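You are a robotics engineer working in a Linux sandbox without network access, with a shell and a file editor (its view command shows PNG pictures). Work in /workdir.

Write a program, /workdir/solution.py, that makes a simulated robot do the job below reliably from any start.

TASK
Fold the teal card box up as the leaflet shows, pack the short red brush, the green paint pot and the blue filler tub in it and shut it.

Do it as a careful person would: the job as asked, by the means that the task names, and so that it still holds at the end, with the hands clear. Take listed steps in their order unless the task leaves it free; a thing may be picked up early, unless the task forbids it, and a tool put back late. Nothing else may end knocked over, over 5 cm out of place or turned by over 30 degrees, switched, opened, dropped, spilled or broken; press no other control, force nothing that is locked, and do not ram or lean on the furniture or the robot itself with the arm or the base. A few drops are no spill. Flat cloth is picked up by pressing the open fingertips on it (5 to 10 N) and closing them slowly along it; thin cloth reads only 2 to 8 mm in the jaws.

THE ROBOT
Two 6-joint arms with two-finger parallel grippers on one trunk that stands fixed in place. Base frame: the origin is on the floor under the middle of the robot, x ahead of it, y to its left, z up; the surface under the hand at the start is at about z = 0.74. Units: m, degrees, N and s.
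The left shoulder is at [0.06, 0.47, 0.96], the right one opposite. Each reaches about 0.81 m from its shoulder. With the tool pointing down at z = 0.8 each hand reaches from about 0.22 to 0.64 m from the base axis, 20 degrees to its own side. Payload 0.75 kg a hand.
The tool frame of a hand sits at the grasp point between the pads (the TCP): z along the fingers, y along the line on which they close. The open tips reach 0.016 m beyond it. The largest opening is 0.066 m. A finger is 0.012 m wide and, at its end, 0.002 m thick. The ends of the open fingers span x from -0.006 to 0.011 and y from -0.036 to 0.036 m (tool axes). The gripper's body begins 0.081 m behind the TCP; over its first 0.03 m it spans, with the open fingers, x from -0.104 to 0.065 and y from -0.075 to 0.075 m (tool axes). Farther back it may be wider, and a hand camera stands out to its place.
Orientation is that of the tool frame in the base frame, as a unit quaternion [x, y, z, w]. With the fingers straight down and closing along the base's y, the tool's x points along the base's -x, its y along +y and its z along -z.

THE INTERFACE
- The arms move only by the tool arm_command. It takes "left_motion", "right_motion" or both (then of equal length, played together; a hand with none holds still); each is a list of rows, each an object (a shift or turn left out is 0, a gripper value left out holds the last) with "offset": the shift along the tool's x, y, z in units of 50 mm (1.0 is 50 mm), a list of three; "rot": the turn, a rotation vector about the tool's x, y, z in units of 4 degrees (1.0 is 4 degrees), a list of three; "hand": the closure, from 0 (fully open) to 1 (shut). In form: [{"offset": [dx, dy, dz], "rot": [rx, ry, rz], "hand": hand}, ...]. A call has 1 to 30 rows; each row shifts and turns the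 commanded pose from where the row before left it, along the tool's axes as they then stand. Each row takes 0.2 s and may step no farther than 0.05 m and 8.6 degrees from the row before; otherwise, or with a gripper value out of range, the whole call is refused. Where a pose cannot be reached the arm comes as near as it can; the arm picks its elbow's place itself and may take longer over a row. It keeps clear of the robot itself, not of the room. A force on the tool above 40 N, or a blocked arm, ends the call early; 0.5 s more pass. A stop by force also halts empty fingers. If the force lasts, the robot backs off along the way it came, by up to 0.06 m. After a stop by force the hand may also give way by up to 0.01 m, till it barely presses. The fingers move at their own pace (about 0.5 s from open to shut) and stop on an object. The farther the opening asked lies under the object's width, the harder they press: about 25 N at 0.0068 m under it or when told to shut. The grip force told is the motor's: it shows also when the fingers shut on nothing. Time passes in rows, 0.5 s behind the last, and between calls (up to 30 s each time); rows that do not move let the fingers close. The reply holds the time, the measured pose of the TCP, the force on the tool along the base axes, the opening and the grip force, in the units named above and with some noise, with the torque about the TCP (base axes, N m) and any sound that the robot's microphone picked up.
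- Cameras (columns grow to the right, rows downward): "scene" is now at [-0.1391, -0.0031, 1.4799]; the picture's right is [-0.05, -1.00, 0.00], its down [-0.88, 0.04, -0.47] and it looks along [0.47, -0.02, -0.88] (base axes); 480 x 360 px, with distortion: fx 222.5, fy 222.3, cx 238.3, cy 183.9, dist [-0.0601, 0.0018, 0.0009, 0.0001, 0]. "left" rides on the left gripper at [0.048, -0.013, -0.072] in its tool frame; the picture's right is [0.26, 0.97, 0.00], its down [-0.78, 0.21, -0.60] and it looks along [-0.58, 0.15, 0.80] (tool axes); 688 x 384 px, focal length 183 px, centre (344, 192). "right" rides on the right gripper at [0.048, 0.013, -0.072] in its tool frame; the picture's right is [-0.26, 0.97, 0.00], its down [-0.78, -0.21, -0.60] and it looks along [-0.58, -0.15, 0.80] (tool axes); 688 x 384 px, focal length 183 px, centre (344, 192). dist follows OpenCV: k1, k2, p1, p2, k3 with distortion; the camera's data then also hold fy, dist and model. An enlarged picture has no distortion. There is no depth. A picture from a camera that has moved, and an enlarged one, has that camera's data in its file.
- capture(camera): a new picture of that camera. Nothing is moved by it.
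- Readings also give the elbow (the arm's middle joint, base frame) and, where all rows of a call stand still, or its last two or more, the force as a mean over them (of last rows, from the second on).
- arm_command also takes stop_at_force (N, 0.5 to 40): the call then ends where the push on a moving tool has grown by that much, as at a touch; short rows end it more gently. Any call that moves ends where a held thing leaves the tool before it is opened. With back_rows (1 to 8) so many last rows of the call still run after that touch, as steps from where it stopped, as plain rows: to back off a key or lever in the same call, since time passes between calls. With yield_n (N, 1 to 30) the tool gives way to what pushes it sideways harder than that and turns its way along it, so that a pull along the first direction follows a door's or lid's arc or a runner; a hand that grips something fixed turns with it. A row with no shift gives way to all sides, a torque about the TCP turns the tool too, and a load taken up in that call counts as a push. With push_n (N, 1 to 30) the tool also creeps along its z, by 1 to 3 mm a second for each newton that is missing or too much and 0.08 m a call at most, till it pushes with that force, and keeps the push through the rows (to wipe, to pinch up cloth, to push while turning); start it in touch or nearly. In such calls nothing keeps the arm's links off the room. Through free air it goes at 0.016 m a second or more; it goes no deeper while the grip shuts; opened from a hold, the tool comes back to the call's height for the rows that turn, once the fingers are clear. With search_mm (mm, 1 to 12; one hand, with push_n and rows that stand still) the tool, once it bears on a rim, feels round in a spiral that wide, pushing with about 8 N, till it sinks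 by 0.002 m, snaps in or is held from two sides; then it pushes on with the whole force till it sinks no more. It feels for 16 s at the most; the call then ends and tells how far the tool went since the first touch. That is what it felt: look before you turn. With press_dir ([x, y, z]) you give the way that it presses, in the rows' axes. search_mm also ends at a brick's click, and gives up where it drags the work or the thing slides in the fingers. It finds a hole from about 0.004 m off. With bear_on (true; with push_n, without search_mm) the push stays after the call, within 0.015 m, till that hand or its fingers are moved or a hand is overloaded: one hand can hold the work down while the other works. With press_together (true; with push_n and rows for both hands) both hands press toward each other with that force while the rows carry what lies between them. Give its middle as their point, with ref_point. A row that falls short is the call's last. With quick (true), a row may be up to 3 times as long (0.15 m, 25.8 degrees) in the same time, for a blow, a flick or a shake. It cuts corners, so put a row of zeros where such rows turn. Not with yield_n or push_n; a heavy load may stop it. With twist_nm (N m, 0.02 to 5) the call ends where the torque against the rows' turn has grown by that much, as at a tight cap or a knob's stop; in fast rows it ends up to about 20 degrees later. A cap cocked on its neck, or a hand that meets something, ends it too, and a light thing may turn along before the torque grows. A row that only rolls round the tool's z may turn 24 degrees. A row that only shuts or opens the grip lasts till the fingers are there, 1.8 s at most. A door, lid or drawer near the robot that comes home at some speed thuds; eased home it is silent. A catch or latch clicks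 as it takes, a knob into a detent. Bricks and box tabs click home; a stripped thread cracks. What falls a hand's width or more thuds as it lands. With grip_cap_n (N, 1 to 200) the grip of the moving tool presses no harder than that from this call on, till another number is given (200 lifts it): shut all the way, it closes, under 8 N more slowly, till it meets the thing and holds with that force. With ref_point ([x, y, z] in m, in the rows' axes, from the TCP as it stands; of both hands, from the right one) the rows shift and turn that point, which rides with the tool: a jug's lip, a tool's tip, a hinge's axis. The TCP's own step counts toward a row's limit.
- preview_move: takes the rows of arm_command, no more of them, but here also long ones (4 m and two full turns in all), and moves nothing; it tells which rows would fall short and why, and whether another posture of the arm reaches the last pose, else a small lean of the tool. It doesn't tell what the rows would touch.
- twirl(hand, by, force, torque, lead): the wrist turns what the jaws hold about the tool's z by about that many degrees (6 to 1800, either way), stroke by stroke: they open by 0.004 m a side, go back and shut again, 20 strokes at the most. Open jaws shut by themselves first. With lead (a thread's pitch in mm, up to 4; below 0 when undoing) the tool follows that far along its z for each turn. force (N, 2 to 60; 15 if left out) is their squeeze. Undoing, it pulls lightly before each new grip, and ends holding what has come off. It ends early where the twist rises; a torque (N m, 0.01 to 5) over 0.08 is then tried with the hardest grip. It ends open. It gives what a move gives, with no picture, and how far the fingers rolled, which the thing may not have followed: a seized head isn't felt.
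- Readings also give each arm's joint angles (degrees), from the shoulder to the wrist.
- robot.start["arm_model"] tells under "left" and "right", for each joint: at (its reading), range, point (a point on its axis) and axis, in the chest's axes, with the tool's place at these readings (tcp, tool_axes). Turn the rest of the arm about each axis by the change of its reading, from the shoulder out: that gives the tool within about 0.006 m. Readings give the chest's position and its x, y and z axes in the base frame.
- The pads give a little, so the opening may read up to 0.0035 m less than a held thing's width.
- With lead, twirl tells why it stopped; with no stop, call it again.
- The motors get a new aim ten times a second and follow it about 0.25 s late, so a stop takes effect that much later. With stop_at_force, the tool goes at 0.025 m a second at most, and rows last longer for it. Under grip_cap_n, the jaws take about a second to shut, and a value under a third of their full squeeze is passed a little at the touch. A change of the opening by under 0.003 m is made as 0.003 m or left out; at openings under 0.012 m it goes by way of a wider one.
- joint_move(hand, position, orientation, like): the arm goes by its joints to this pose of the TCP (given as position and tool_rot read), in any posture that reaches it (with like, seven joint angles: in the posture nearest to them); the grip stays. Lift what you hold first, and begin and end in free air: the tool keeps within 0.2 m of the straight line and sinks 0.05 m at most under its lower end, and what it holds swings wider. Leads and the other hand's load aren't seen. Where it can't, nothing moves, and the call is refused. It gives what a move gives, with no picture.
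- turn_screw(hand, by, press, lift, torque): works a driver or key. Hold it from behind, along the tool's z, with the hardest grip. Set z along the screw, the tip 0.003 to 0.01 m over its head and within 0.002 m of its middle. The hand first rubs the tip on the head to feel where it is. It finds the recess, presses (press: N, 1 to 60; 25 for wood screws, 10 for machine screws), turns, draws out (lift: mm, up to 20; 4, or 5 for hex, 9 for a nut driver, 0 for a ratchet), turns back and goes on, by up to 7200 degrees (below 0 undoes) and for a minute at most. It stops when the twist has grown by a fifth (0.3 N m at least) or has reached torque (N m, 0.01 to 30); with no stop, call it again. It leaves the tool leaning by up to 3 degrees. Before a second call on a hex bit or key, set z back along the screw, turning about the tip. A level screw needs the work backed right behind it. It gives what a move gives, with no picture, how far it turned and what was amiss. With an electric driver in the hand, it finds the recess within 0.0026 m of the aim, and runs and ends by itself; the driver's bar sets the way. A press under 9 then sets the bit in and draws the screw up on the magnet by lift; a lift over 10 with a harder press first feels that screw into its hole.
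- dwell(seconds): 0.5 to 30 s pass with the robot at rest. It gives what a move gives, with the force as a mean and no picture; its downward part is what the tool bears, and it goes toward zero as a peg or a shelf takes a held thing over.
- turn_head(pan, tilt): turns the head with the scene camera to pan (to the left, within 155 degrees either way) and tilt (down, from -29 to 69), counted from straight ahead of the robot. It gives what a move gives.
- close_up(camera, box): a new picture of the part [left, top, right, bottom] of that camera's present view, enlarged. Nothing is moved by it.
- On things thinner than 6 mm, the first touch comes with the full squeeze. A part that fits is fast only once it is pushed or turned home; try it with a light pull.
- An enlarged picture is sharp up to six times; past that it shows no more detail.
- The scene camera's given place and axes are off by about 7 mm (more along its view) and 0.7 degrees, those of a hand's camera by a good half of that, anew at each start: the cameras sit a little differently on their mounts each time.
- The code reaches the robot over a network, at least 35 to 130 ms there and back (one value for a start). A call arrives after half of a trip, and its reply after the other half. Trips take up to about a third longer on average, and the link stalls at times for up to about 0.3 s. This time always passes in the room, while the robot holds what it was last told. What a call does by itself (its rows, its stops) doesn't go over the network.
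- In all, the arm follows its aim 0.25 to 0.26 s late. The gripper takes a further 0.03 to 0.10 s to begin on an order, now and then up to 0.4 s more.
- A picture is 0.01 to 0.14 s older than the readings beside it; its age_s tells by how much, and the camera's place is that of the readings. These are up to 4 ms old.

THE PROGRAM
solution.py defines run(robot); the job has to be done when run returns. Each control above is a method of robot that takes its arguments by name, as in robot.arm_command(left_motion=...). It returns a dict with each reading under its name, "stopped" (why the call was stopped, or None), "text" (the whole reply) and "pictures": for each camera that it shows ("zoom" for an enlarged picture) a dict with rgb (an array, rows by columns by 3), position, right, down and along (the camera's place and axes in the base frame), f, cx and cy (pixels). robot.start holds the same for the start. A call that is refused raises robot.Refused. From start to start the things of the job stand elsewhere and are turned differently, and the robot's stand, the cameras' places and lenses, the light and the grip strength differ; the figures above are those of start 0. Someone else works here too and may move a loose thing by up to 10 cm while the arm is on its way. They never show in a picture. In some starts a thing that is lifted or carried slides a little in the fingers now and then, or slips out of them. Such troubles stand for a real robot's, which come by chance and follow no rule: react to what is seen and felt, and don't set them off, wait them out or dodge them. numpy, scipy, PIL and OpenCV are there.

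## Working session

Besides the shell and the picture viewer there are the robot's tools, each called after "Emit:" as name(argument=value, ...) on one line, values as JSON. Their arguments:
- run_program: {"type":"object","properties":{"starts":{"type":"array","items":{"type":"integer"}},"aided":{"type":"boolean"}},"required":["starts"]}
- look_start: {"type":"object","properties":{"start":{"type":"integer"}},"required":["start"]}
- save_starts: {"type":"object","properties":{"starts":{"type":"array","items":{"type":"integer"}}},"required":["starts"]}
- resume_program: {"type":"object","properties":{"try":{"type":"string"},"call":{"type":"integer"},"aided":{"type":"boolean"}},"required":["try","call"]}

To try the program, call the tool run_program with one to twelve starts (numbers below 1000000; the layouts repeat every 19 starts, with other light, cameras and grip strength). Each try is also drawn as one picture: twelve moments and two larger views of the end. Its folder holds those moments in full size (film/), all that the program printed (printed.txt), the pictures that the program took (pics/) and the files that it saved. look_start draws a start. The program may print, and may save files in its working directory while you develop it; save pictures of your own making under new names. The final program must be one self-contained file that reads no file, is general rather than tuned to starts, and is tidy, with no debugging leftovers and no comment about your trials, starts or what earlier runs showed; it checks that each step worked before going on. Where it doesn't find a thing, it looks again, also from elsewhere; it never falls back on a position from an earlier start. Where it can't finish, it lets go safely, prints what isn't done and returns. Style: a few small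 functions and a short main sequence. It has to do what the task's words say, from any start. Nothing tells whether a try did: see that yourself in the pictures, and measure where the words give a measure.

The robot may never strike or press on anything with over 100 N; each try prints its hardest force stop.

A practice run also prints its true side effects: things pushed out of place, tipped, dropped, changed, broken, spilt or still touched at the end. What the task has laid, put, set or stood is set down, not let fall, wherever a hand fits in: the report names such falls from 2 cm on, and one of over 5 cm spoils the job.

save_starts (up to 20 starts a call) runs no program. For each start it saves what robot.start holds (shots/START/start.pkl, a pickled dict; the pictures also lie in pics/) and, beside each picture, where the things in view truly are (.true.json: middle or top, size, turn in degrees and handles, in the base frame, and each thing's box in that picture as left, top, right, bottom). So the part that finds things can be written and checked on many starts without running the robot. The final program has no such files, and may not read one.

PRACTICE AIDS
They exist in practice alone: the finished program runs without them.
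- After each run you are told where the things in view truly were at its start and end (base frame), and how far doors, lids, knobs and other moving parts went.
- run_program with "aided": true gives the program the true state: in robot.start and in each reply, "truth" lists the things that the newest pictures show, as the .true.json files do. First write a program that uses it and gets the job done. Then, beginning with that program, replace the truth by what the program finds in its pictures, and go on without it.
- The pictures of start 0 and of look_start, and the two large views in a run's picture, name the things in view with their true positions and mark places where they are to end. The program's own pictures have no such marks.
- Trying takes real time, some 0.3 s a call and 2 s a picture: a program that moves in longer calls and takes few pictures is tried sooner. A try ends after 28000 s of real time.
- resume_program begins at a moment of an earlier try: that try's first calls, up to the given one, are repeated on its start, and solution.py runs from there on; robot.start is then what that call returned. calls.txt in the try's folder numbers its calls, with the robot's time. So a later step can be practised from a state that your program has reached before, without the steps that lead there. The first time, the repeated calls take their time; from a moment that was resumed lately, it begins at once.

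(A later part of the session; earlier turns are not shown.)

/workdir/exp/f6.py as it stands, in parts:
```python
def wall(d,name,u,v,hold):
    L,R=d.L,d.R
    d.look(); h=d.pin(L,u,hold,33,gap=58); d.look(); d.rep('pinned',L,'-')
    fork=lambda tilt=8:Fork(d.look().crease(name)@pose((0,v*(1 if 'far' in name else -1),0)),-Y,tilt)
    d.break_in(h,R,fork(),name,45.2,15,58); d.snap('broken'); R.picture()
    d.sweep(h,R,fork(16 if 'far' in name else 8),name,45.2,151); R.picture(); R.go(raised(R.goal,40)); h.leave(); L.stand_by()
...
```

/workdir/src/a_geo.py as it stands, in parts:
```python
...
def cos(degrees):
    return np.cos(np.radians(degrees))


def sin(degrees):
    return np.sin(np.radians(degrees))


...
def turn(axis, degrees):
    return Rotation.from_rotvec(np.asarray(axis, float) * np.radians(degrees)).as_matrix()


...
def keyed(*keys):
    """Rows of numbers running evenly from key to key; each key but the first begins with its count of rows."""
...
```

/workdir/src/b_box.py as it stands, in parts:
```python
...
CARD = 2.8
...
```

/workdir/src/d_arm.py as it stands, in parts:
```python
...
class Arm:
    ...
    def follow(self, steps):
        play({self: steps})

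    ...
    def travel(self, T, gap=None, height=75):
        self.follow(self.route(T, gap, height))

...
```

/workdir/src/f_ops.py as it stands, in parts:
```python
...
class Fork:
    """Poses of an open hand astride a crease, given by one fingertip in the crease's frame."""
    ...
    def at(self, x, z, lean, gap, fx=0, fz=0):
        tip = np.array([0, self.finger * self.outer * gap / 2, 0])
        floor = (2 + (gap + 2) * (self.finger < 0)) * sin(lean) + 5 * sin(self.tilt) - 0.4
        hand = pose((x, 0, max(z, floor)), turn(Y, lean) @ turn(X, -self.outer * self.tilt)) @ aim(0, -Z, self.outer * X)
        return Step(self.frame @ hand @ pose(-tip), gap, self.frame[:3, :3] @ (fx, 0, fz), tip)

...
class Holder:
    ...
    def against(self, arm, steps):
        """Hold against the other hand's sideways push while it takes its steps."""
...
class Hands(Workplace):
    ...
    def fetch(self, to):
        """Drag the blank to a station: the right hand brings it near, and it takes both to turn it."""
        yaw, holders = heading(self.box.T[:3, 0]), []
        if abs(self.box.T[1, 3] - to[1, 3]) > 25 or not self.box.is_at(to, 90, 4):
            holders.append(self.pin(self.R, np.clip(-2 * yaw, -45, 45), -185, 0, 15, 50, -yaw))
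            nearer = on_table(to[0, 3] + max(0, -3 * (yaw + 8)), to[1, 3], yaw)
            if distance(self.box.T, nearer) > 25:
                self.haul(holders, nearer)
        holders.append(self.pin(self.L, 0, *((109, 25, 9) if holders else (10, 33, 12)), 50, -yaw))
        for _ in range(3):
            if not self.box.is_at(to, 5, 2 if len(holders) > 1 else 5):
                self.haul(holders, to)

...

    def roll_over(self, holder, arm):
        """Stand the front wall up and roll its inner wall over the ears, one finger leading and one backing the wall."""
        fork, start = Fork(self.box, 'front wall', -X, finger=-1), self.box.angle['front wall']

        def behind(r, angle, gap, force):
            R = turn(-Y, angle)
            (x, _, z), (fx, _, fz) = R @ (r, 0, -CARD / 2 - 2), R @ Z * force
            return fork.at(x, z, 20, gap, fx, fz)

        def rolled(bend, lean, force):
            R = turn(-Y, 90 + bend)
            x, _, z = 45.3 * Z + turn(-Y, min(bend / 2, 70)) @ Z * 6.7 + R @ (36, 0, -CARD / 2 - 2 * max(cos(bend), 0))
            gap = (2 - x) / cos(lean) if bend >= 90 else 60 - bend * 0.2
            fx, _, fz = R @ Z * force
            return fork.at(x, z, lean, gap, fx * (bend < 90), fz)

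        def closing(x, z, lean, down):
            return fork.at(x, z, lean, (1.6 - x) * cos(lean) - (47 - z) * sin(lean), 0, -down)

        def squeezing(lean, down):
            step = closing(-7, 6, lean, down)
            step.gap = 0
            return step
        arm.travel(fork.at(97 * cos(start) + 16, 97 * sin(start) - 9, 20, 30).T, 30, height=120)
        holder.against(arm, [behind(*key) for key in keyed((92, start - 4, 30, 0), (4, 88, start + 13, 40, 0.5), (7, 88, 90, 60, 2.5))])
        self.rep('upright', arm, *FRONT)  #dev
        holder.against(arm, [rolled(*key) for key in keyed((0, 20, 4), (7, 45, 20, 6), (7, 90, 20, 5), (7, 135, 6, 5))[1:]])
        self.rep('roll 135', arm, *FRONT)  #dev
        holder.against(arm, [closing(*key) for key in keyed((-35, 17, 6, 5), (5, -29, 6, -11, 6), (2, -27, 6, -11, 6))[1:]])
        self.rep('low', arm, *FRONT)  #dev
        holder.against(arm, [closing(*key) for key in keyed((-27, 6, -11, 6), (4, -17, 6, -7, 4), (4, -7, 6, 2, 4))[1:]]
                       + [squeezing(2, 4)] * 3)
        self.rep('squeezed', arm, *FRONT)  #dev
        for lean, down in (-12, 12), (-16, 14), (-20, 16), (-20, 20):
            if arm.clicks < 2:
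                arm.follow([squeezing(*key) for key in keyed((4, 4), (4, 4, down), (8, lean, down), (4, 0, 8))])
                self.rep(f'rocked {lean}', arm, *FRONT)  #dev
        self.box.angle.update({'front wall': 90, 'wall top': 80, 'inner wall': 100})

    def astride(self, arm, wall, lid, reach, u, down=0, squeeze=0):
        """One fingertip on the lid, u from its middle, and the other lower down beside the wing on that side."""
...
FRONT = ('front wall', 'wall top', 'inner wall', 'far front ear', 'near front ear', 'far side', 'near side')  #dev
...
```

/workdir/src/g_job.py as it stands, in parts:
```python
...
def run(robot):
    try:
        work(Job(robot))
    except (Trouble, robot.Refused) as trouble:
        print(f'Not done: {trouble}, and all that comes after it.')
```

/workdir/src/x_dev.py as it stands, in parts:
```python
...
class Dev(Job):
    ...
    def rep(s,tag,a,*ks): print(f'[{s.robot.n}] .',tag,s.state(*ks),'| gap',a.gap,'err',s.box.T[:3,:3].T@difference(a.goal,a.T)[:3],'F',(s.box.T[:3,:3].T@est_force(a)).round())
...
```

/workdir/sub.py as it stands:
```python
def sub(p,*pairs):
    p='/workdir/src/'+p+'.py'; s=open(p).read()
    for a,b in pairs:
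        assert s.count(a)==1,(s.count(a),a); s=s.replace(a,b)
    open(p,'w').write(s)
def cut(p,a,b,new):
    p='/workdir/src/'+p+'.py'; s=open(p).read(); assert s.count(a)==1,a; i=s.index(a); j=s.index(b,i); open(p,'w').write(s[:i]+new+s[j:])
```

```bash
cd /workdir; ./o 050_start0 | grep -v "view\|error\|mount" | cut -c1-170
```

```text
correction [-12.4  -5.   -4.   -0.4   0.7  -0.1] edges 237.0 455.0
== 1 locating the hands t 6.2
== 2 laying the blank ready t 32.1
  == 2 putting the green pot aside t 32.1
hand sees green pot [-1.8  0.1  0. ] yaw 0.0 nod 7.9
[29] . grip box [324.3 -49.8   0.2] [ 0.1  0.1 20.1]  | gap 40.9 err [ 0.3  0.4 -0.1] F [-2.  3.  3.]
[31] . down box [324.4 -49.8   0.3] [ 0.   0.  20.1]  | gap 40.9 err [ 1.5 -0.6  1.3] F [-3.  2. -1.]
[38] . pinned box [324.4 -49.8   0.3] [ 0.2 -0.2 20.1]  | gap 50.0 err [-0.9  0.4  0.3] F [ -3.  -1. -10.]
[40] . hauled box [322.2 -76.1   0.6] [ 0.1  0.  19.7]  | gap 49.9 err [-1.3 -3.5  0.5] F [  1.   3. -17.]
[43] . pinned box [322.1 -76.3  -0.1] [-0.1 -0.1 19.7]  | gap 49.3 err [ 0.3 -0.2  1.3] F [-0. -1. -6.]
[45] . hauled box [327.3 -77.1  -0.1] [-0.  -0.3  2.7]  | gap 49.1 err [ 0.3  3.  -0.7] F [ 2. -4. -8.]
TEXT 46 right hand out of reach, approached as far as the arm can: row 1 (row 1: the arm would meet the robot's body; short by 0.008 m and 1.0 degrees)
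laying the blank ready: a move fell short: out of reach
[56] . pinned box [333.1 -68.8   0.2] [ 0.1 -0.   0.6]  | gap 50.0 err [-1.6  1.4  0.3] F [-2. -3. -9.]
[59] . pinned box [333.1 -68.8  -0.2] [-0.  -0.2  0.5]  | gap 49.3 err [-1.5 -1.7  0.8] F [-1.  3. -8.]
[61] . hauled box [323.  -76.8   0.1] [-0.   0.  -3.3]  | gap 49.7 err [-0.6 -1.6  0.4] F [-1.  3. -7.]
== 3 folding the far side up t 147.6
[96] . pinned box [323.3 -77.3   0.2] [ 0.1 -0.  -3.3]  | gap 57.4 err [-0.7 -2.3  1.7] F [ -3.   6. -16.]
[100] . touch box [323.3 -77.4   0.2] [ 0.1 -0.  -3.4] fS=0 | gap 66.1 err [-2.9  1.9  0.9] F [-18.  -4.   1.]
[101] . up 20 [42.2 14. ] box [323.  -77.6   0. ] [ 0.1  0.2 -3.6] fS=17 | gap 65.9 err [-2.6  1.3  0.3] F [-20.  -6.   5.]
[103] . off box [322.9 -77.6   0. ] [ 0.1  0.2 -3.6] fS=10 | gap 62.5 err [-0.3 -1.1  0.7] F [-1. -1.  4.]
[105] . under box [322.9 -77.6   0.1] [ 0.1  0.  -3.6] fS=11 | gap 60.8 err [ 0.1 -0.8  1.3] F [-7. -0. -1.]
[107] . top 134/140 box [322.8 -77.7   0. ] [ 0.1  0.2 -3.6] fS=137 | gap 24.8 err [-0.5 -0.6  1.8] F [-5. -2. -1.]
[108] . top 137 box [322.8 -77.7  -0. ] [ 0.1  0.2 -3.6] fS=140 | gap 24.5 err [0.8 0.3 2.9] F [-4. -0. -5.]
[109] . top 139 box [322.9 -77.7   0.1] [ 0.1  0.1 -3.6] fS=142 | gap 24.3 err [1.4 0.2 3.7] F [-3.  1. -9.]
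[115] measured fS=86(85) fF=-8(-9) fB=-9(-9) at [325.6 -71.3] -4.0
== 4 folding the near side up t 209.2
[121] . pinned box [323.2 -78.7   0.2] [ 0.1  0.  -3.7]  | gap 49.7 err [-2.  -4.9  2. ] F [-2.  5. -6.]
[123] . hauled box [386.6 -76.    0.1] [ 0.1  0.1 -5.2]  | gap 50.0 err [-3.3 -2.3  2.5] F [ 2. -2. -9.]
[129] . pinned box [387.8 -76.7   0.1] [ 0.1  0.1 -5.4]  | gap 57.6 err [ 0.2 -3.   2.2] F [ -2.   3. -22.]
[133] . touch box [387.8 -76.6   0.1] [ 0.1  0.1 -5.4] nS=0 | gap 65.3 err [ 3.1 -2.6 -0. ] F [16.  5. -9.]
[134] . up 17 [42.1 11.2] box [388.1 -76.7  -0.1] [ 0.1 -0.1 -5.2] nS=14 | gap 65.3 err [ 2.5 -3.2 -2.4] F [15.  2. -3.]
[136] . off box [388.5 -76.5   0.1] [ 0.1  0.1 -4.9] nS=8 | gap 62.5 err [-0.3 -1.5  0.4] F [ 0.  2. -2.]
[138] . under box [388.5 -76.4  -0.1] [ 0.1 -0.1 -4.9] nS=7 | gap 60.7 err [-1.  -2.4  0.1] F [ 8.  5. -6.]
[140] . top 133/140 box [390.1 -75.1   0. ] [ 0.1 -0.  -4.7] nS=134 | gap 24.8 err [2.1 1.  3.4] F [ 3. -2. -3.]
[141] . top 139 box [390.  -75.1   0.1] [ 0.  -0.  -4.7] nS=140 | gap 25.2 err [ 0.6 -0.   4.1] F [  6.   4. -11.]
[147] measured nS=85(85) nF=-7(-7) nB=-6(-7) at [392.8 -69.5] -4.9
== 5 folding the front ears in t 282.6
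[153] . gripped box [384.9 -74.2   0.2] [ 0.1 -0.1 -3.9] | gap 2.0 err [-3.3  1.1  1.3] F [ 0. -1.  1.]
[160] . pinned box [346.9 -30.2   0.1] [ 0.1 -0.  -4.5]  | gap 40.0 err [-3.4  3.1  1.4] F [  0.  -2. -17.]
[163] . top box [346.9 -30.2   0.1] [ 0.1 -0.  -4.5] fS=83 fF=146 | gap 23.8 err [2.  1.3 0.3] F [-1.  1.  2.]
[169] . top box [347.  -30.3   0.1] [ 0.1 -0.  -4.6] nS=83 nF=146 | gap 22.9 err [-3.1 -1.8  1.6] F [ 1. -3. -2.]
[175] measured fF=84(86) nF=83(86) at [350.8 -24.5] -5.0
== 6 raising the front wall t 354.3
[182] . gripped box [343.1 -30.4   0.1] [ 0.   0.  -4.3] | gap 2.0 err [-2.5 -1.   2.7] F [ 1.  3. -3.]
[184] . tipped box [345.9 -29.9  17.9] [ 0.4  8.6 -4.6] F=0 | gap 2.0 err [-1.5 -0.6  3.8] F [ 2.  4. -5.]
[186] . under box [345.3 -31.2   0.5] [ 0.3  0.1 -5.5] F=5 | gap 61.9 err [ 0.8 -0.4  0.8] F [-4.  4.  4.]
[190] . pinned box [345.8 -32.2   0. ] [ 0.   0.  -5.5]  | gap 40.0 err [-1.1 -0.4  1. ] F [  1.   1. -15.]
[191] . stand box [345.8 -32.2  -0.1] [-0.   0.  -5.5] | gap 62.1 err [-0.8 -2.8  3. ] F [-5.  4.  6.]
[196] look err [ 4.4 -0.5 -0.8] moved [ 2.2  0.6 -0.3]
[196] measured F=44(48) at [353.9 -25.5] -6.9
== 7 rolling the front wall over the ears t 398.1
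[199] look err [ 3.3 -0.3 -0.6] moved [-1.1  0.2  0.2]
[201] look err [ 3.5 -0.6 -0.7] moved [ 0.2 -0.3 -0.1]
[202] . pinned box [346.1 -31.2  -0. ] [ 0.  -0.  -5.5]  | gap 40.0 err [0.2 1.  1.4] F [ -2.  -3. -12.]
[204] . upright box [345.9 -31.3  -0. ] [-0.   0.  -5.5] T=4 I=3 fS=78 nS=84 | gap 59.6 err [-0.8 -1.4  0.7] F [-3.  1.  2.]
[205] . roll 135 box [345.9 -31.5  -0. ] [-0.1  0.  -5.6] F=91 T=64 I=70 fS=87 fF=94 nS=87 nF=94 | gap 34.9 err [-0.4  0.4  1.4] F [-1.  1. -1.]
[206] . low box [346.  -31.5  -0.1] [-0.  -0.  -5.6] F=81 T=32 I=35 fS=86 nS=85 | gap 37.3 err [-2.7  4.3 -2.1] F [-2.  1.  3.]
[207] . squeezed box [346.  -31.5  -0.1] [-0.  -0.  -5.6] F=82 T=1 I=21 fS=86 nS=85 | gap 2.9 err [-0.9  5.8  1.1] F [ 3. -3. -4.]
[208] . rocked -12 box [346.  -31.7  -0.2] [-0.1  0.1 -5.6] F=87 T=-1 I=15 fS=80 nS=83 | gap 2.3 err [-0.8  4.2  1. ] F [  3.  -4. -10.]
[209] . rocked -16 box [345.9 -31.9  -0.1] [-0.1  0.  -5.7] T=-3 I=15 fS=74 nS=78 | gap 2.2 err [-0.8  4.1  0.9] F [  4.  -5. -14.]
[210] . rocked -20 box [346.  -31.9  -0.1] [-0.   0.  -5.7] T=-4 I=16 fS=71 nS=73 | gap 2.2 err [-0.7  4.   0.9] F [  4.  -6. -15.]
[211] . rocked -20 box [346.  -31.9  -0.1] [-0.1  0.  -5.7] T=-4 I=17 fS=69 nS=71 | gap 2.2 err [-0.6  3.9  0.8] F [  4.  -4. -12.]
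[214] look err [10.3 -2.1 -2.1] moved [  5.7 -16.8  -1.7]
[214] measured F=19(58) at [358.5 -41.8] -8.4
Traceback (most recent call last):
  File "solution.py", line 1485, in run
    try: work(d); print('ALL DONE',d.state())
         ~~~~^^^
  File "solution.py", line 1375, in work
    job.fold_front()
    ~~~~~~~~~~~~~~^^
  File "solution.py", line 1325, in fold_front
    self.ensure('rolling the front wall over the ears', roll, lambda: self.inspect('front wall') >= 82, 1)
    ~~~~~~~~~~~^^^^^^^^^^^^^^^^^^^^^^^^^^^^^^^^^^^^^^^^^^^^^^^^^^^^^^^^^^^^^^^^^^^^^^^^^^^^^^^^^^^^^^^^^^^
  File "solution.py", line 1452, in ensure
    try: Job.ensure(s,what,act,done,min(tries,TRIES))
         ~~~~~~~~~~^^^^^^^^^^^^^^^^^^^^^^^^^^^^^^^^^^
  File "solution.py", line 722, in ensure
    raise Trouble(what)
<run_path>.Trouble: rolling the front wall over the ears

end t 443.8 calls 214
```

```bash
cd /workdir && ./o 050_start6 | grep -v "view\|error\|mount" | cut -c1-170 | grep -v "^ *File\|^ *[~^]" | awk '/== 3/{f=1} f||/haul|TEXT|STOP/' | grep -v "\. touch\|\. pinned" | head -60; echo; grep -n -i "roll\|low\|squeez\|rock" runs/04[0-3]*/out.txt runs/03[5-9]*/out.txt | cut -c1-200 | head -24
```

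```text
[57] . hauled box [345.7 -84.3   0.5] [0.1 0.  5.7]  | gap 49.6 err [-0.1  0.3  0.5] F [  2.   0. -18.]
[62] . hauled box [337.  -74.   -0.2] [ 0.   0.  -2.5]  | gap 50.2 err [-0.5  2.4 -1.9] F [ 1. -2. -9.]
[64] . hauled box [332.3 -76.5  -0.1] [-0.   0.  -4.5]  | gap 50.0 err [ 0.1  0.9 -1.8] F [ 2. -3. -9.]
== 3 folding the far side up t 155.4
[104] . up 19 [41.6 12.5] box [332.4 -77.8   0. ] [ 0.2 -0.1 -5.3] fS=16 | gap 64.4 err [-2.4  0.1 -1. ] F [-18.  -3.  -1.]
[106] . off box [332.3 -77.8  -0. ] [ 0.2 -0.1 -5.4] fS=8 | gap 62.0 err [-0.3 -1.1  0.7] F [ 1.  2. -0.]
[108] . under box [332.3 -77.8  -0.1] [ 0.2 -0.  -5.4] fS=9 | gap 60.0 err [ 0.7 -0.3  0.7] F [-7. -1. -1.]
[110] . top 136/140 box [332.2 -77.6  -0. ] [ 0.2 -0.1 -5.5] fS=138 | gap 23.6 err [-0.8  0.3  1.7] F [-2.  3. -8.]
[111] . top 139 box [332.2 -77.7  -0.1] [ 0.2 -0.  -5.5] fS=141 | gap 23.2 err [-0.1  0.6  2.1] F [-3.  1. -9.]
[117] measured fS=86(85) fF=-9(-7) fB=-7(-7) at [344.7 -71.8] -5.0
== 4 folding the near side up t 217.7
[125] . hauled box [387.1 -79.1   0.1] [ 0.1  0.1 -6.7]  | gap 50.2 err [-0.5 -2.1  2.3] F [-0.  1. -8.]
[127] . hauled box [393.5 -75.1   0. ] [ 0.1  0.  -6.7]  | gap 50.6 err [ 0.4 -0.1  2.4] F [-2.  2. -4.]
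[138] . up 16 [42.5 10.8] box [394.4 -75.4  -0.1] [ 0.1 -0.1 -6.5] nS=14 | gap 64.8 err [ 1.8 -1.2 -2.7] F [15.  2. -5.]
[140] . off box [394.8 -75.3  -0. ] [ 0.1 -0.  -6.3] nS=9 | gap 62.4 err [ 0.  -0.7  0.2] F [-1. -1.  1.]
[142] . under box [394.7 -75.3   0. ] [ 0.1  0.  -6.2] nS=8 | gap 60.4 err [-1.5 -1.6 -0.2] F [ 7.  3. -6.]
[144] . top 134/140 box [395.8 -74.6   0. ] [ 0.1 -0.  -6. ] nS=136 | gap 25.2 err [1.7 1.4 2.8] F [ 2. -3. -3.]
[145] . top 138 box [395.8 -74.5   0. ] [ 0.1 -0.1 -6.1] nS=140 | gap 25.2 err [0.5 0.9 3.6] F [  5.   3. -13.]
[151] measured nS=84(84) nF=-6(-6) nB=-5(-6) at [407.9 -68.3] -5.6
== 5 folding the front ears in t 295.6
[157] . gripped box [393.4 -73.    0.1] [ 0.1 -0.1 -5.6] | gap 1.8 err [-1.1  1.2  0.1] F [-1. -2.  4.]
[167] . top box [340.7 -30.6   0.1] [ 0.1  0.  -5.9] fS=83 fF=145 | gap 23.6 err [1.9 0.5 1.2] F [ 2. -2. -1.]
[173] . top box [340.7 -30.6   0. ] [ 0.1 -0.  -5.9] nS=82 nF=147 | gap 22.8 err [-3.4 -3.  -0.4] F [-3.  3.  8.]
[179] measured fF=83(86) nF=84(87) at [352.5 -24.7] -5.4
== 6 raising the front wall t 370.9
[186] . gripped box [339.2 -29.2   0.1] [ 0.1  0.  -5.4] | gap 1.8 err [-0.3  1.4  1.5] F [-0.  1. -3.]
[188] . tipped box [339.7 -30.   17.1] [ 0.5  8.3 -5.4] F=0 | gap 1.8 err [-0.6  0.7  1.5] F [ 1.  1. -2.]
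[190] . under box [340.4 -31.3   0.4] [ 0.   0.2 -5.9] F=4 | gap 62.0 err [ 0.8 -1.1  0.3] F [-2.  3.  1.]
[195] . stand box [340.9 -32.2  -0.1] [-0.   0.  -5.9] | gap 62.0 err [-0.7 -2.4  2.5] F [-3.  2.  3.]
[200] look err [ 3.7  0.2 -0.7] moved [ 2.5 -0.7 -0.5]
[200] measured F=42(48) at [356.6 -27.6] -6.4
== 7 rolling the front wall over the ears t 416.7
[203] look err [ 3.3  0.3 -0.6] moved [-0.4  0.1  0.1]
[205] look err [ 3.8 -0.1 -0.8] moved [ 0.5 -0.3 -0.1]
[208] . upright box [341.8 -31.   -0.1] [-0.  0. -6.] T=4 I=3 fS=78 nS=84 | gap 60.2 err [-0.9 -2.4  0.3] F [-2.  1.  1.]
[209] . roll 135 box [341.8 -30.9  -0.1] [-0.1 -0.  -6.1] F=91 T=54 I=81 fS=86 fF=93 nS=86 nF=93 | gap 34.8 err [2.5 1.8 0.2] F [-1. -0. -5.]
[210] . low box [341.8 -30.9  -0. ] [-0.1 -0.  -6.1] F=87 T=48 I=87 fS=86 nS=86 | gap 37.2 err [-0.1  1.1 -2.5] F [-3.  4.  3.]
[211] . squeezed box [338.8 -28.   -0. ] [-0.1 -0.  -5.3] T=17 I=120 fS=86 nS=86 | gap 31.0 err [-3.8 -5.7 -3.8] F [-6.  8. 12.]
[212] . rocked -12 box [338.3 -27.5   0. ] [-0.1  0.  -5.3] T=14 I=124 fS=86 nS=86 | gap 30.0 err [-4.1 -5.2 -3.5] F [-3.  4.  2.]
[213] . rocked -16 box [338.4 -27.5   0. ] [-0.1  0.  -5.4] T=13 I=125 fS=86 nS=86 | gap 29.6 err [-3.9 -4.9 -3.5] F [-3.  5.  2.]
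[214] . rocked -20 box [338.5 -27.5  -0. ] [-0.1  0.  -5.5] T=13 I=127 fS=86 nS=86 | gap 28.8 err [-3.6 -4.8 -3.5] F [-3.  4.  2.]
[215] . rocked -20 box [338.5 -27.3   0. ] [-0.1  0.  -5.5] T=13 I=129 fS=86 nS=86 | gap 27.6 err [-3.3 -4.2 -3.5] F [-2.  2. -0.]
[224] look err [  72.9 -404.5    0.6] moved [ 2.7 -0.2 -0.3]
[224] measured F=18(86) at [376.  -56.8] 1.8
Traceback (most recent call last):
<run_path>.Trouble: rolling the front wall over the ears

end t 466.7 calls 224

runs/040_start0/out.txt:6:[288] squeezed box [349.8  16.8  -0.1] [-0.   0.  -1.3] F=89? T=81 I=98 B=90 L=38 FL=103 fS=90 fF=90? fB=90 fW=103 nS=90 nF=90? nB=90 nW=71 | gap 66.1 grip 0.0 err [1.4 1.7 1
runs/040_start0/out.txt:7:[288] squeezed box [349.8  16.8  -0.1] [-0.   0.  -1.3] F=89? T=81 I=98 B=90 L=38 FL=103 fS=90 fF=90? fB=90 fW=103 nS=90 nF=90? nB=90 nW=71 | gap 66.1 grip 0.5 err [-5.3  0.5
runs/041_start0/out.txt:6:[288] squeezed box [351.2  20.1  -0.1] [-0.  -0.1 -1.3] F=89 T=81 I=98 B=90 L=37 FL=103 fS=90 fF=90? fB=90 fW=116 nS=90 nF=90? nB=90? nW=114 | gap 66.1 grip 0.0 err [0.9 0.9 
runs/041_start0/out.txt:7:[288] squeezed box [351.2  20.1  -0.1] [-0.  -0.1 -1.3] F=89 T=81 I=98 B=90 L=37 FL=103 fS=90 fF=90? fB=90 fW=116 nS=90 nF=90? nB=90? nW=114 | gap 66.1 grip 0.4 err [ 5.1  4.
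runs/042_start0/out.txt:6:[289] squeezed box [350.7  -6.9  -0.2] [-0.1 -0.1 -0.8] F=89 T=81 I=98 B=90 L=37 FL=103 fS=90 fF=90? fB=90 fW=116 nS=90 nF=90? nB=90? nW=115 | gap 66.1 grip 0.0 err [-0.   2.
runs/042_start0/out.txt:7:[289] squeezed box [350.7  -6.9  -0.2] [-0.1 -0.1 -0.8] F=89 T=81 I=98 B=90 L=37 FL=103 fS=90 fF=90? fB=90 fW=116 nS=90 nF=90? nB=90? nW=115 | gap 66.1 grip 0.0 err [ 7.7  4.
runs/043_start0/out.txt:6:[289] squeezed box [351.4  -4.8  -0.2] [-0.1  0.  -1.5] F=89 T=81 I=98 B=90 L=36 FL=103 fS=90 fF=90? fB=90 fW=116 nS=90 nF=90? nB=90? nW=114 | gap 66.1 grip 0.2 err [0.  2.2 
runs/043_start0/out.txt:7:[289] squeezed box [351.4  -4.8  -0.2] [-0.1  0.  -1.5] F=89 T=81 I=98 B=90 L=36 FL=103 fS=90 fF=90? fB=90 fW=116 nS=90 nF=90? nB=90? nW=114 | gap 66.1 grip 0.1 err [ 8.   4.
runs/037_start0/out.txt:25:    arm.follow([pressed(90, angle, 115, 30, 4) for angle in np.linspace(80, 90, 5)[1:]])
runs/037_start0/out.txt:27:  File "solution.py", line 361, in follow
runs/039_start0/out.txt:49:[287] squeezed box [350.4  17.1  -0.2] [-0.1 -0.  -3.3] F=89? T=81 I=98 B=90 L=38 FL=103 fS=90 fF=90? fB=90 fW=114 nS=90 nF=90? nB=90 nW=49 | gap 66.1 grip 0.2 err [-1.1  1.
runs/039_start0/out.txt:50:[287] squeezed box [350.4  17.1  -0.2] [-0.1 -0.  -3.3] F=89? T=81 I=98 B=90 L=38 FL=103 fS=90 fF=90? fB=90 fW=114 nS=90 nF=90? nB=90 nW=49 | gap 0.0 grip 19.8 err [-2.7 -3.
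```

```bash
cd /workdir && grep -l -i "rock\|click" runs/*/out.txt runs/*/printed.txt 2>/dev/null | tr '\n' ' '; echo; grep -n "def roll" -A48 old/src_043/*.py | cut -d- -f3- | cut -c1-190 | head -80
```

```text
runs/031_start0/out.txt runs/033_start0/out.txt runs/050_start0/out.txt runs/050_start6/out.txt 
old/src_043/f_ops.py:185:    def roll_front(self, holder, arm):
        """Stand the front wall up and roll its inner wall over the ears, one finger leading and one backing the wall."""
        fork = Fork(self.box.crease('front wall'), -X, finger=-1)

        def behind(r, angle, gap, force):
            R = turn(-Y, angle)
            (x, _, z), (fx, _, fz) = R @ (r, 0, -CARD / 2 - 2), R @ Z * force
            return fork.at(x, z, 20, gap, fx, fz)

old/src_043/f_ops.py:194:        def rolled(bend, lean, force):
            R = turn(-Y, 90 + bend)
            x, _, z = 45.3 * Z + turn(-Y, min(bend / 2, 70)) @ Z * 6.7 + R @ (36, 0, -CARD / 2 - 2 * max(cos(bend), 0))
            gap = (2 - x) / cos(lean) if bend >= 90 else 60 - bend * 0.2
            fx, _, fz = R @ Z * force
            return fork.at(x, z, lean, gap, fx * (bend < 90), fz)
        arm.go(raised(arm.goal, 30), fork.at(88, 115, 20, 30).T, fork.at(88, 56, 20, 30).T, gap=30)
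        holder.against(arm, [behind(*key) for key in keyed((92, 38, 30, 0), (4, 88, 55, 40, 0.5), (7, 88, 90, 60, 2.5))])
        self.rep('upright', arm)  #dev
        self.snap('upright')  #dev
        holder.against(arm, [rolled(*key) for key in keyed((0, 20, 4), (7, 45, 20, 6), (7, 90, 20, 5), (7, 135, 6, 5))[1:]])
        self.rep('roll 135', arm, *FRONT)  #dev

        def closing(x, z, lean, down=0, shut=False):
            gap = (1.6 - x) * cos(lean) - (47 - z) * sin(lean)
            step = fork.at(x, z, lean, gap, 0, -down)
            step.gap = 0 if shut else gap
            return step
        holder.against(arm, [closing(*key) for key in keyed((-35, 17, 6, 5), (5, -29, 6, -11, 6), (2, -27, 6, -11, 6))[1:]])
        self.rep('low', arm, *FRONT)  #dev
        holder.against(arm, [closing(*key) for key in keyed((-27, 6, -11, 6), (4, -17, 6, -7, 4), (4, -7, 6, 2, 4))[1:]]
                       + [closing(-7, 6, 2, 4, True)] * 3)
        self.rep('squeezed', arm, *FRONT)  #dev
        for _ in range(3):
            if arm.gap > 9.5:
                arm.follow([closing(-7, 6, 4, 4, True)] * 8)
                self.rep('squeezed', arm, *FRONT)  #dev
        for a, b in ((0, -5), (-5, -10), (-10, -15), (-15, -20), (-20, 0)):
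            arm.follow([closing(-7, 6, lean, 12, True) for lean in np.linspace(a, b, 4)])
            self.rep(f'lean {b}', arm, *FRONT)  #dev
        self.box.angle.update({'front wall': 90, 'wall top': 90, 'inner wall': 90})

    def astride(self, arm, wall, lid, reach, u, down=0, squeeze=0):
        """One fingertip on the lid, u from its middle, and the other lower down beside the wing on that side."""
        out, tilt = -arm.side, (-4 if arm.side > 0 else np.interp(wall + lid, (90, 155), (50, 38)))
        top = self.box.T @ pose((0, -86.5, CARD / 2), turn(X, 180 - wall)) @ pose(45 * Y, turn(X, -lid))
        slant, lean = turn(X, wall + lid + tilt - 180), turn(Y, out * 22)
        R = lean @ slant if arm.side > 0 else slant @ lean
        hand = pose((out * u, reach, CARD / 2 + 5 * abs(slant[1, 2])), R) @ aim(0, -Z, X) @ pose(out * 33 * Y)
        return Step(top @ hand, 66, top[:3, :3] @ (-out * squeeze, 0, -down), out * 33 * Y * np.sign(squeeze - 0.1))

    def shut(self, holder):
        L, R = self.L, self.R
        start = self.box.angle['back wall'] - 12
        first = self.astride(R, start, 0, 190, 52)
        R.travel(first.T, 66, height=150)
        holder.against(R, [self.astride(R, *key) for key in keyed((start, 0, 190, 52, 0), (3, start, 0, 150, 52, 0),
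                                                                  (5, 60, 0, 145, 52, 0.5), (6, 90, 0, 130, 52, 1.5))])
        self.rep('upright', R)  #dev
```

```bash
cd /workdir && for r in 030 031 032 033 034; do echo $r; grep -h -i "roll\|low \|squeez\|lean\|click\|upright" runs/${r}*/out.txt | cut -c1-200 | head -12; done; ./v 050_start0 3 0.7 196 201 214; python3 -c "
import cv2
a=cv2.imread('pics/m.png'); import subprocess; subprocess.run('./v 050_start6 3 0.7 200 205 224',shell=True); b=cv2.imread('pics/m.png'); import numpy as np; w=min(a.shape[1],b.shape[1]); cv2.imwrite('pics/m.png',np.vstack([a[:,:w],b[:,:w]]))"
```

```text
030
[147] upright box [355.5 -25.3  -0.1] [-0.  -0.  -1.2] F=88 T=4 I=3 fS=88 fF=89 fB=-41 nS=90 nF=90 nB=-40 | gap 59.6 grip 0.2 err [-0.1 -1.   0.8] F [ 0.7 -3.6  1.5]
[149] roll 45 box [355.5 -25.3  -0. ] [-0.   0.  -1.2] F=91 T=31 I=13 fS=88 fF=90 nS=90 nF=90 | gap 52.6 grip 0.1 err [-0.9  1.1 -1.3] F [-1.  -2.4 -3.2]
[150] roll 90 box [355.5 -25.3  -0.1] [-0.   0.  -1.2] F=90 T=78 I=12 fS=89 fF=90 nS=90 nF=90 | gap 45.9 grip 0.9 err [-0.6  1.3 -2.9] F [-0.5  0.9 -3.7]
[151] roll 130 box [355.5 -25.3  -0.1] [-0.1 -0.  -1.2] F=90 T=98 I=28 fS=90 fF=90 nS=90 nF=90 | gap 36.5 grip 3.7 err [-0.6  0.5  1.2] F [ 0.9 -1.6 -4.7]
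[152] roll 150 box [355.5 -25.4  -0.1] [-0.1 -0.  -1.2] F=90 T=98 I=47 fS=90 fF=90 nS=90 nF=90 | gap 27.7 grip 2.5 err [-0.5 -0.3  2.7] F [-0.9  1.7  0.1]
[154] roll 158 box [355.7 -25.3   0. ] [-0.  -0.  -1.2] F=90 T=98 I=56 fS=90 fF=90 nS=90 nF=90 | gap 23.6 grip 3.1 err [-0.4 -0.6  2.8] F [ 2.2 -3.3 -7. ]
[155] roll 166 box [355.9 -25.5   1.7] [ 1.   0.  -1.3] F=89 T=97 I=60 fS=90 fF=90 nS=90 nF=90 | gap 20.7 grip 9.8 err [ 0.1 -2.   7. ] F [ 1.8 -1.8 -5.8]
[156] roll 178 box [356.1 -25.5   2.1] [ 1.4 -0.  -1.3] F=89 T=97 I=62 fS=90 fF=90 nS=90 nF=90 | gap 20.0 grip 22.8 err [-0.  -5.3  9.3] F [ 1.   0.1 -5.4]
[157] squeezed box [356.2 -25.4   2.5] [ 1.6 -0.  -1.3] F=89 T=95 I=64 fS=90 fF=90 nS=90 nF=90 | gap 19.6 grip 22.5 err [ 0.3 -5.8  8.8] F [ 1.1 -0.5 -7.1]
[158] squeezed box [356.2 -25.4   2.5] [ 1.7 -0.  -1.3] F=89 T=94 I=65 fS=90 fF=90 nS=90 nF=90 | gap 19.4 grip 22.0 err [ 0.3 -5.7  9. ] F [ 0.5  0.6 -5.3]
[159] squeezed box [356.2 -25.4   2.6] [ 1.9 -0.  -1.3] F=89 T=93 I=66 fS=90 fF=90 nS=90 nF=90 | gap 19.3 grip 21.0 err [ 0.3 -5.7  9.3] F [ 0.7  0.3 -5.7]
== MARK rolled call 174 t 395.5
031
[147] upright box [355.5 -25.3  -0.1] [-0.  -0.  -1.2] F=88 T=4 I=3 fS=88 fF=89 fB=-41 nS=90 nF=90 nB=-40 | gap 59.6 grip 0.2 err [-0.1 -1.   0.6] F [ 0.4 -2.9  0.8]
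[149] roll 135 box [355.5 -25.3  -0.1] [-0.1 -0.  -1.2] F=88 T=98 I=32 fS=90 fF=90 nS=90 nF=90 | gap 34.9 grip 1.2 err [-0.6  0.6  2.3] F [ 0.9 -0.6 -4.9]
[155] squeezed box [356.  -24.9  -0. ] [-0.   0.  -1.3] F=90 T=71 I=109 fS=90 fF=90 nS=90 nF=90 | gap 8.3 grip 24.2 err [1.7 0.3 7.7] F [ 1.9 -2.4 -4.5]
[156] squeezed box [356. -25.  -0.] [-0.   0.  -1.3] F=90 T=71 I=109 fS=90 fF=90 nS=90 nF=90 | gap 8.3 grip 24.8 err [1.7 0.3 7.7] F [ 1.9 -2.4 -4.5]
TEXT 162 heard: click, click
== MARK rolled call 171 t 395.5
032
[147] upright box [355.5 -25.3  -0.1] [-0.1 -0.  -1.2] F=88 T=4 I=3 fS=88 fF=89 fB=-41 nS=90 nF=90 nB=-40 | gap 59.4 grip 0.2 err [-0.2 -1.2  0.8] F [ 1.7 -4.5 -1.7]
[150] roll 135 box [355.6 -25.3  -0.1] [-0.1  0.  -1.2] F=89 T=98 I=33 fS=90 fF=90 nS=90 nF=90 | gap 34.9 grip 2.1 err [-0.5  0.4  1.1] F [ 1.7 -2.2 -6.9]
[151] squeezed box [355.7 -25.5  -0.1] [-0.1  0.  -1.2] F=89 T=75 I=96 fS=90 fF=90 nS=90 nF=90 | gap 13.9 grip 19.0 err [ 1.6 -2.5  6.2] F [ 0.1  0.3 -2.9]
033
[147] upright box [355.5 -25.3  -0.1] [-0.1 -0.  -1.2] F=88 T=4 I=3 fS=88 fF=89 fB=-41 nS=90 nF=90 nB=-40 | gap 59.4 grip 0.2 err [-0.2 -1.2  0.8] F [ 1.7 -4.5 -1.7]
[150] roll 135 box [355.5 -25.3  -0.1] [-0.1 -0.  -1.2] F=89 T=98 I=34 fS=90 fF=90 nS=90 nF=90 | gap 34.4 grip 2.6 err [-0.6  0.7  1.5] F [ 0.9 -1.4 -5. ]
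[151] low box [355.4 -25.1   0. ] [-0.   0.  -1.1] F=88 T=97 I=48 fS=90 fF=90 nS=90 nF=90 | gap 36.9 grip 5.2 err [-3.  -1.8 -2.7] F [-2.2  4.2  0.7]
[152] squeezed box [355.4 -25.1  -0. ] [-0.1  0.  -1.1] F=90 T=71 I=110 fS=90 fF=90 nS=90 nF=90 | gap 8.5 grip 18.6 err [-2.7  0.8 -0.9] F [ 1.9 -2.3 -6.1]
[153] lean -5 box [355.4 -25.1  -0. ] [-0.1  0.  -1.1] F=90 T=79 I=102 fS=90 fF=90 nS=90 nF=90 | gap 8.8 grip 19.4 err [-2.8 -1.  -2.3] F [  0.8   0.2 -11.7]
TEXT 154 heard: click, click
[154] lean -10 box [355.4 -25.2  -0.1] [-0.1 -0.  -1.1] F=91 T=80 I=101 fS=90 fF=90 nS=90 nF=90 | gap 10.4 grip 23.2 err [-2.9 -1.8 -3.5] F [-1.5  3.8 -2. ]
[155] lean -15 box [355.5 -25.2  -0. ] [-0.  -0.  -1.1] F=91 T=80 I=101 fS=90 fF=90 nS=90 nF=90 | gap 13.9 grip 25.2 err [-3.  -1.7 -3.9] F [-1.1  3.  -1.8]
[156] lean -20 box [355.5 -25.3  -0. ] [-0.  -0.  -1.1] F=91 T=80 I=101 fS=90 fF=90 nS=90 nF=90 | gap 17.3 grip 24.8 err [-3.1 -1.6 -4.1] F [-2.7  4.4  3.9]
[157] lean 0 box [355.5 -25.3  -0. ] [-0.1 -0.  -1.1] F=90 T=80 I=101 fS=90 fF=90 nS=90 nF=90 | gap 8.3 grip 23.6 err [-2.6  0.3 -2.8] F [-1.1  2.1 -7. ]
034
runs/050_start0 3
runs/050_start6 3
```

View /workdir/pics/m.png

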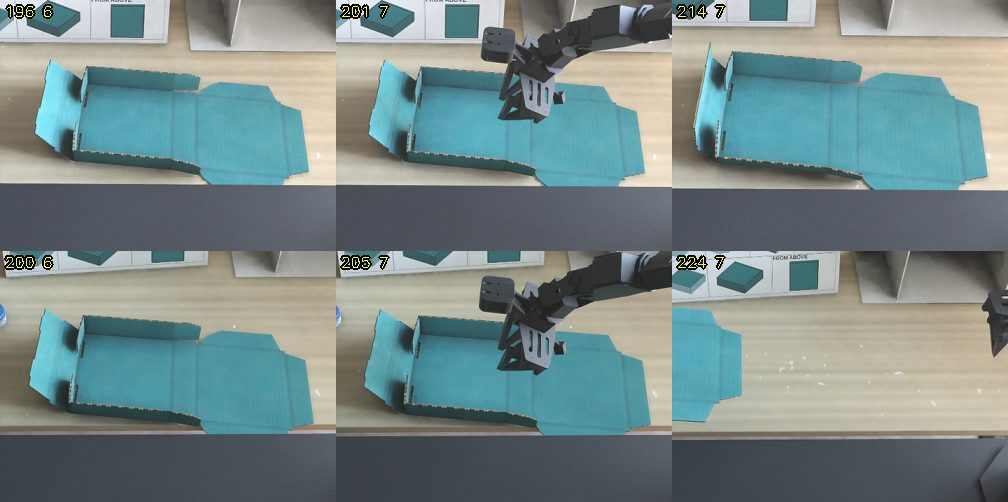

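```bash
cd /workdir && python3 - <<'E'
from sub import *
sub('f_ops',("np.clip(-2 * yaw, -45, 45), -185","np.clip(10 - 1.2 * yaw, 10, 50), -185"))
cut('f_ops',"    def roll_over(self","    def astride(self",'''    def roll_over(self, holder, arm):
        """Stand the front wall up and roll its inner wall over the ears, one finger leading and one backing the wall."""
        fork, start = Fork(self.box, 'front wall', -X, finger=-1), self.box.angle['front wall']

        def behind(r, angle, gap, force):
            R = turn(-Y, angle)
            (x, _, z), (fx, _, fz) = R @ (r, 0, -CARD / 2 - 2), R @ Z * force
            return fork.at(x, z, 20, gap, fx, fz)

        def rolled(bend, radius, lean, force):
            R = turn(-Y, 90 + bend)
            x, _, z = 45.3 * Z + turn(-Y, min(bend / 2, 70)) @ Z * 6.7 + R @ (radius, 0, -CARD / 2 - 2 * max(cos(bend), 0))
            gap = (2 - x) * cos(lean) + max(0, (z - 47) * sin(lean), (2 - x) * sin(lean) ** 2) if bend >= 90 else 60 - bend * 0.2
            fx, _, fz = R @ Z * force
            return fork.at(x, z, lean, gap, fx * (bend < 90), fz)

        def squeezing(lean, down, shut=0):
            step = fork.at(-7, 14, lean, 8.6, 0, -down)
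            step.gap = shut
            return step
        arm.travel(fork.at(97 * cos(start) + 16, 97 * sin(start) - 9, 20, 30).T, 30, height=120)
        holder.against(arm, [behind(*key) for key in keyed((92, start - 4, 30, 0), (4, 88, start + 13, 40, 0.5), (7, 88, 90, 60, 2.5))])
        self.rep('upright', arm, *FRONT)  #dev
        K = keyed((0, 36, 20, 4), (7, 45, 36, 20, 6), (7, 90, 35, 20, 5), (7, 135, 33, 6, 5), (3, 152, 33, -4, 4), (3, 170, 33, -4, 2))
        for a, b in (1, 8), (8, 15), (15, 22), (22, 25), (25, 28):
            holder.against(arm, [rolled(*key) for key in K[a:b]])
            self.rep(f'roll {K[b - 1][0]}', arm, *FRONT)  #dev
        holder.against(arm, [squeezing(0, 2)] * 4)
        self.rep('squeezed', arm, *FRONT)  #dev
        for lean, down in (-12, 12), (-16, 14), (-20, 16), (-20, 20):
            if arm.clicks < 2:
                arm.follow([squeezing(*key) for key in keyed((4, 4), (4, 4, down), (8, lean, down), (4, 0, 8))])
                self.rep(f'rocked {lean}', arm, *FRONT)  #dev
        gap = 30 if arm.clicks else 66
        arm.follow([fork.at(x, z, 0, opening) for x, z, opening in keyed((-7, 14, 9), (5, 9 - gap, 14, gap), (5, 9 - gap, 90, gap))])
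        self.rep('out', arm, *FRONT)  #dev
        self.box.angle.update({'front wall': 90, 'wall top': 80, 'inner wall': 100})

''')
E
./mk 7 050_start0 6; ./mk 7 050_start6 6;  ./mk 7 050_start0 6
```

```text
050_start0 call 197
050_start6 call 201
050_start0 call 197
```

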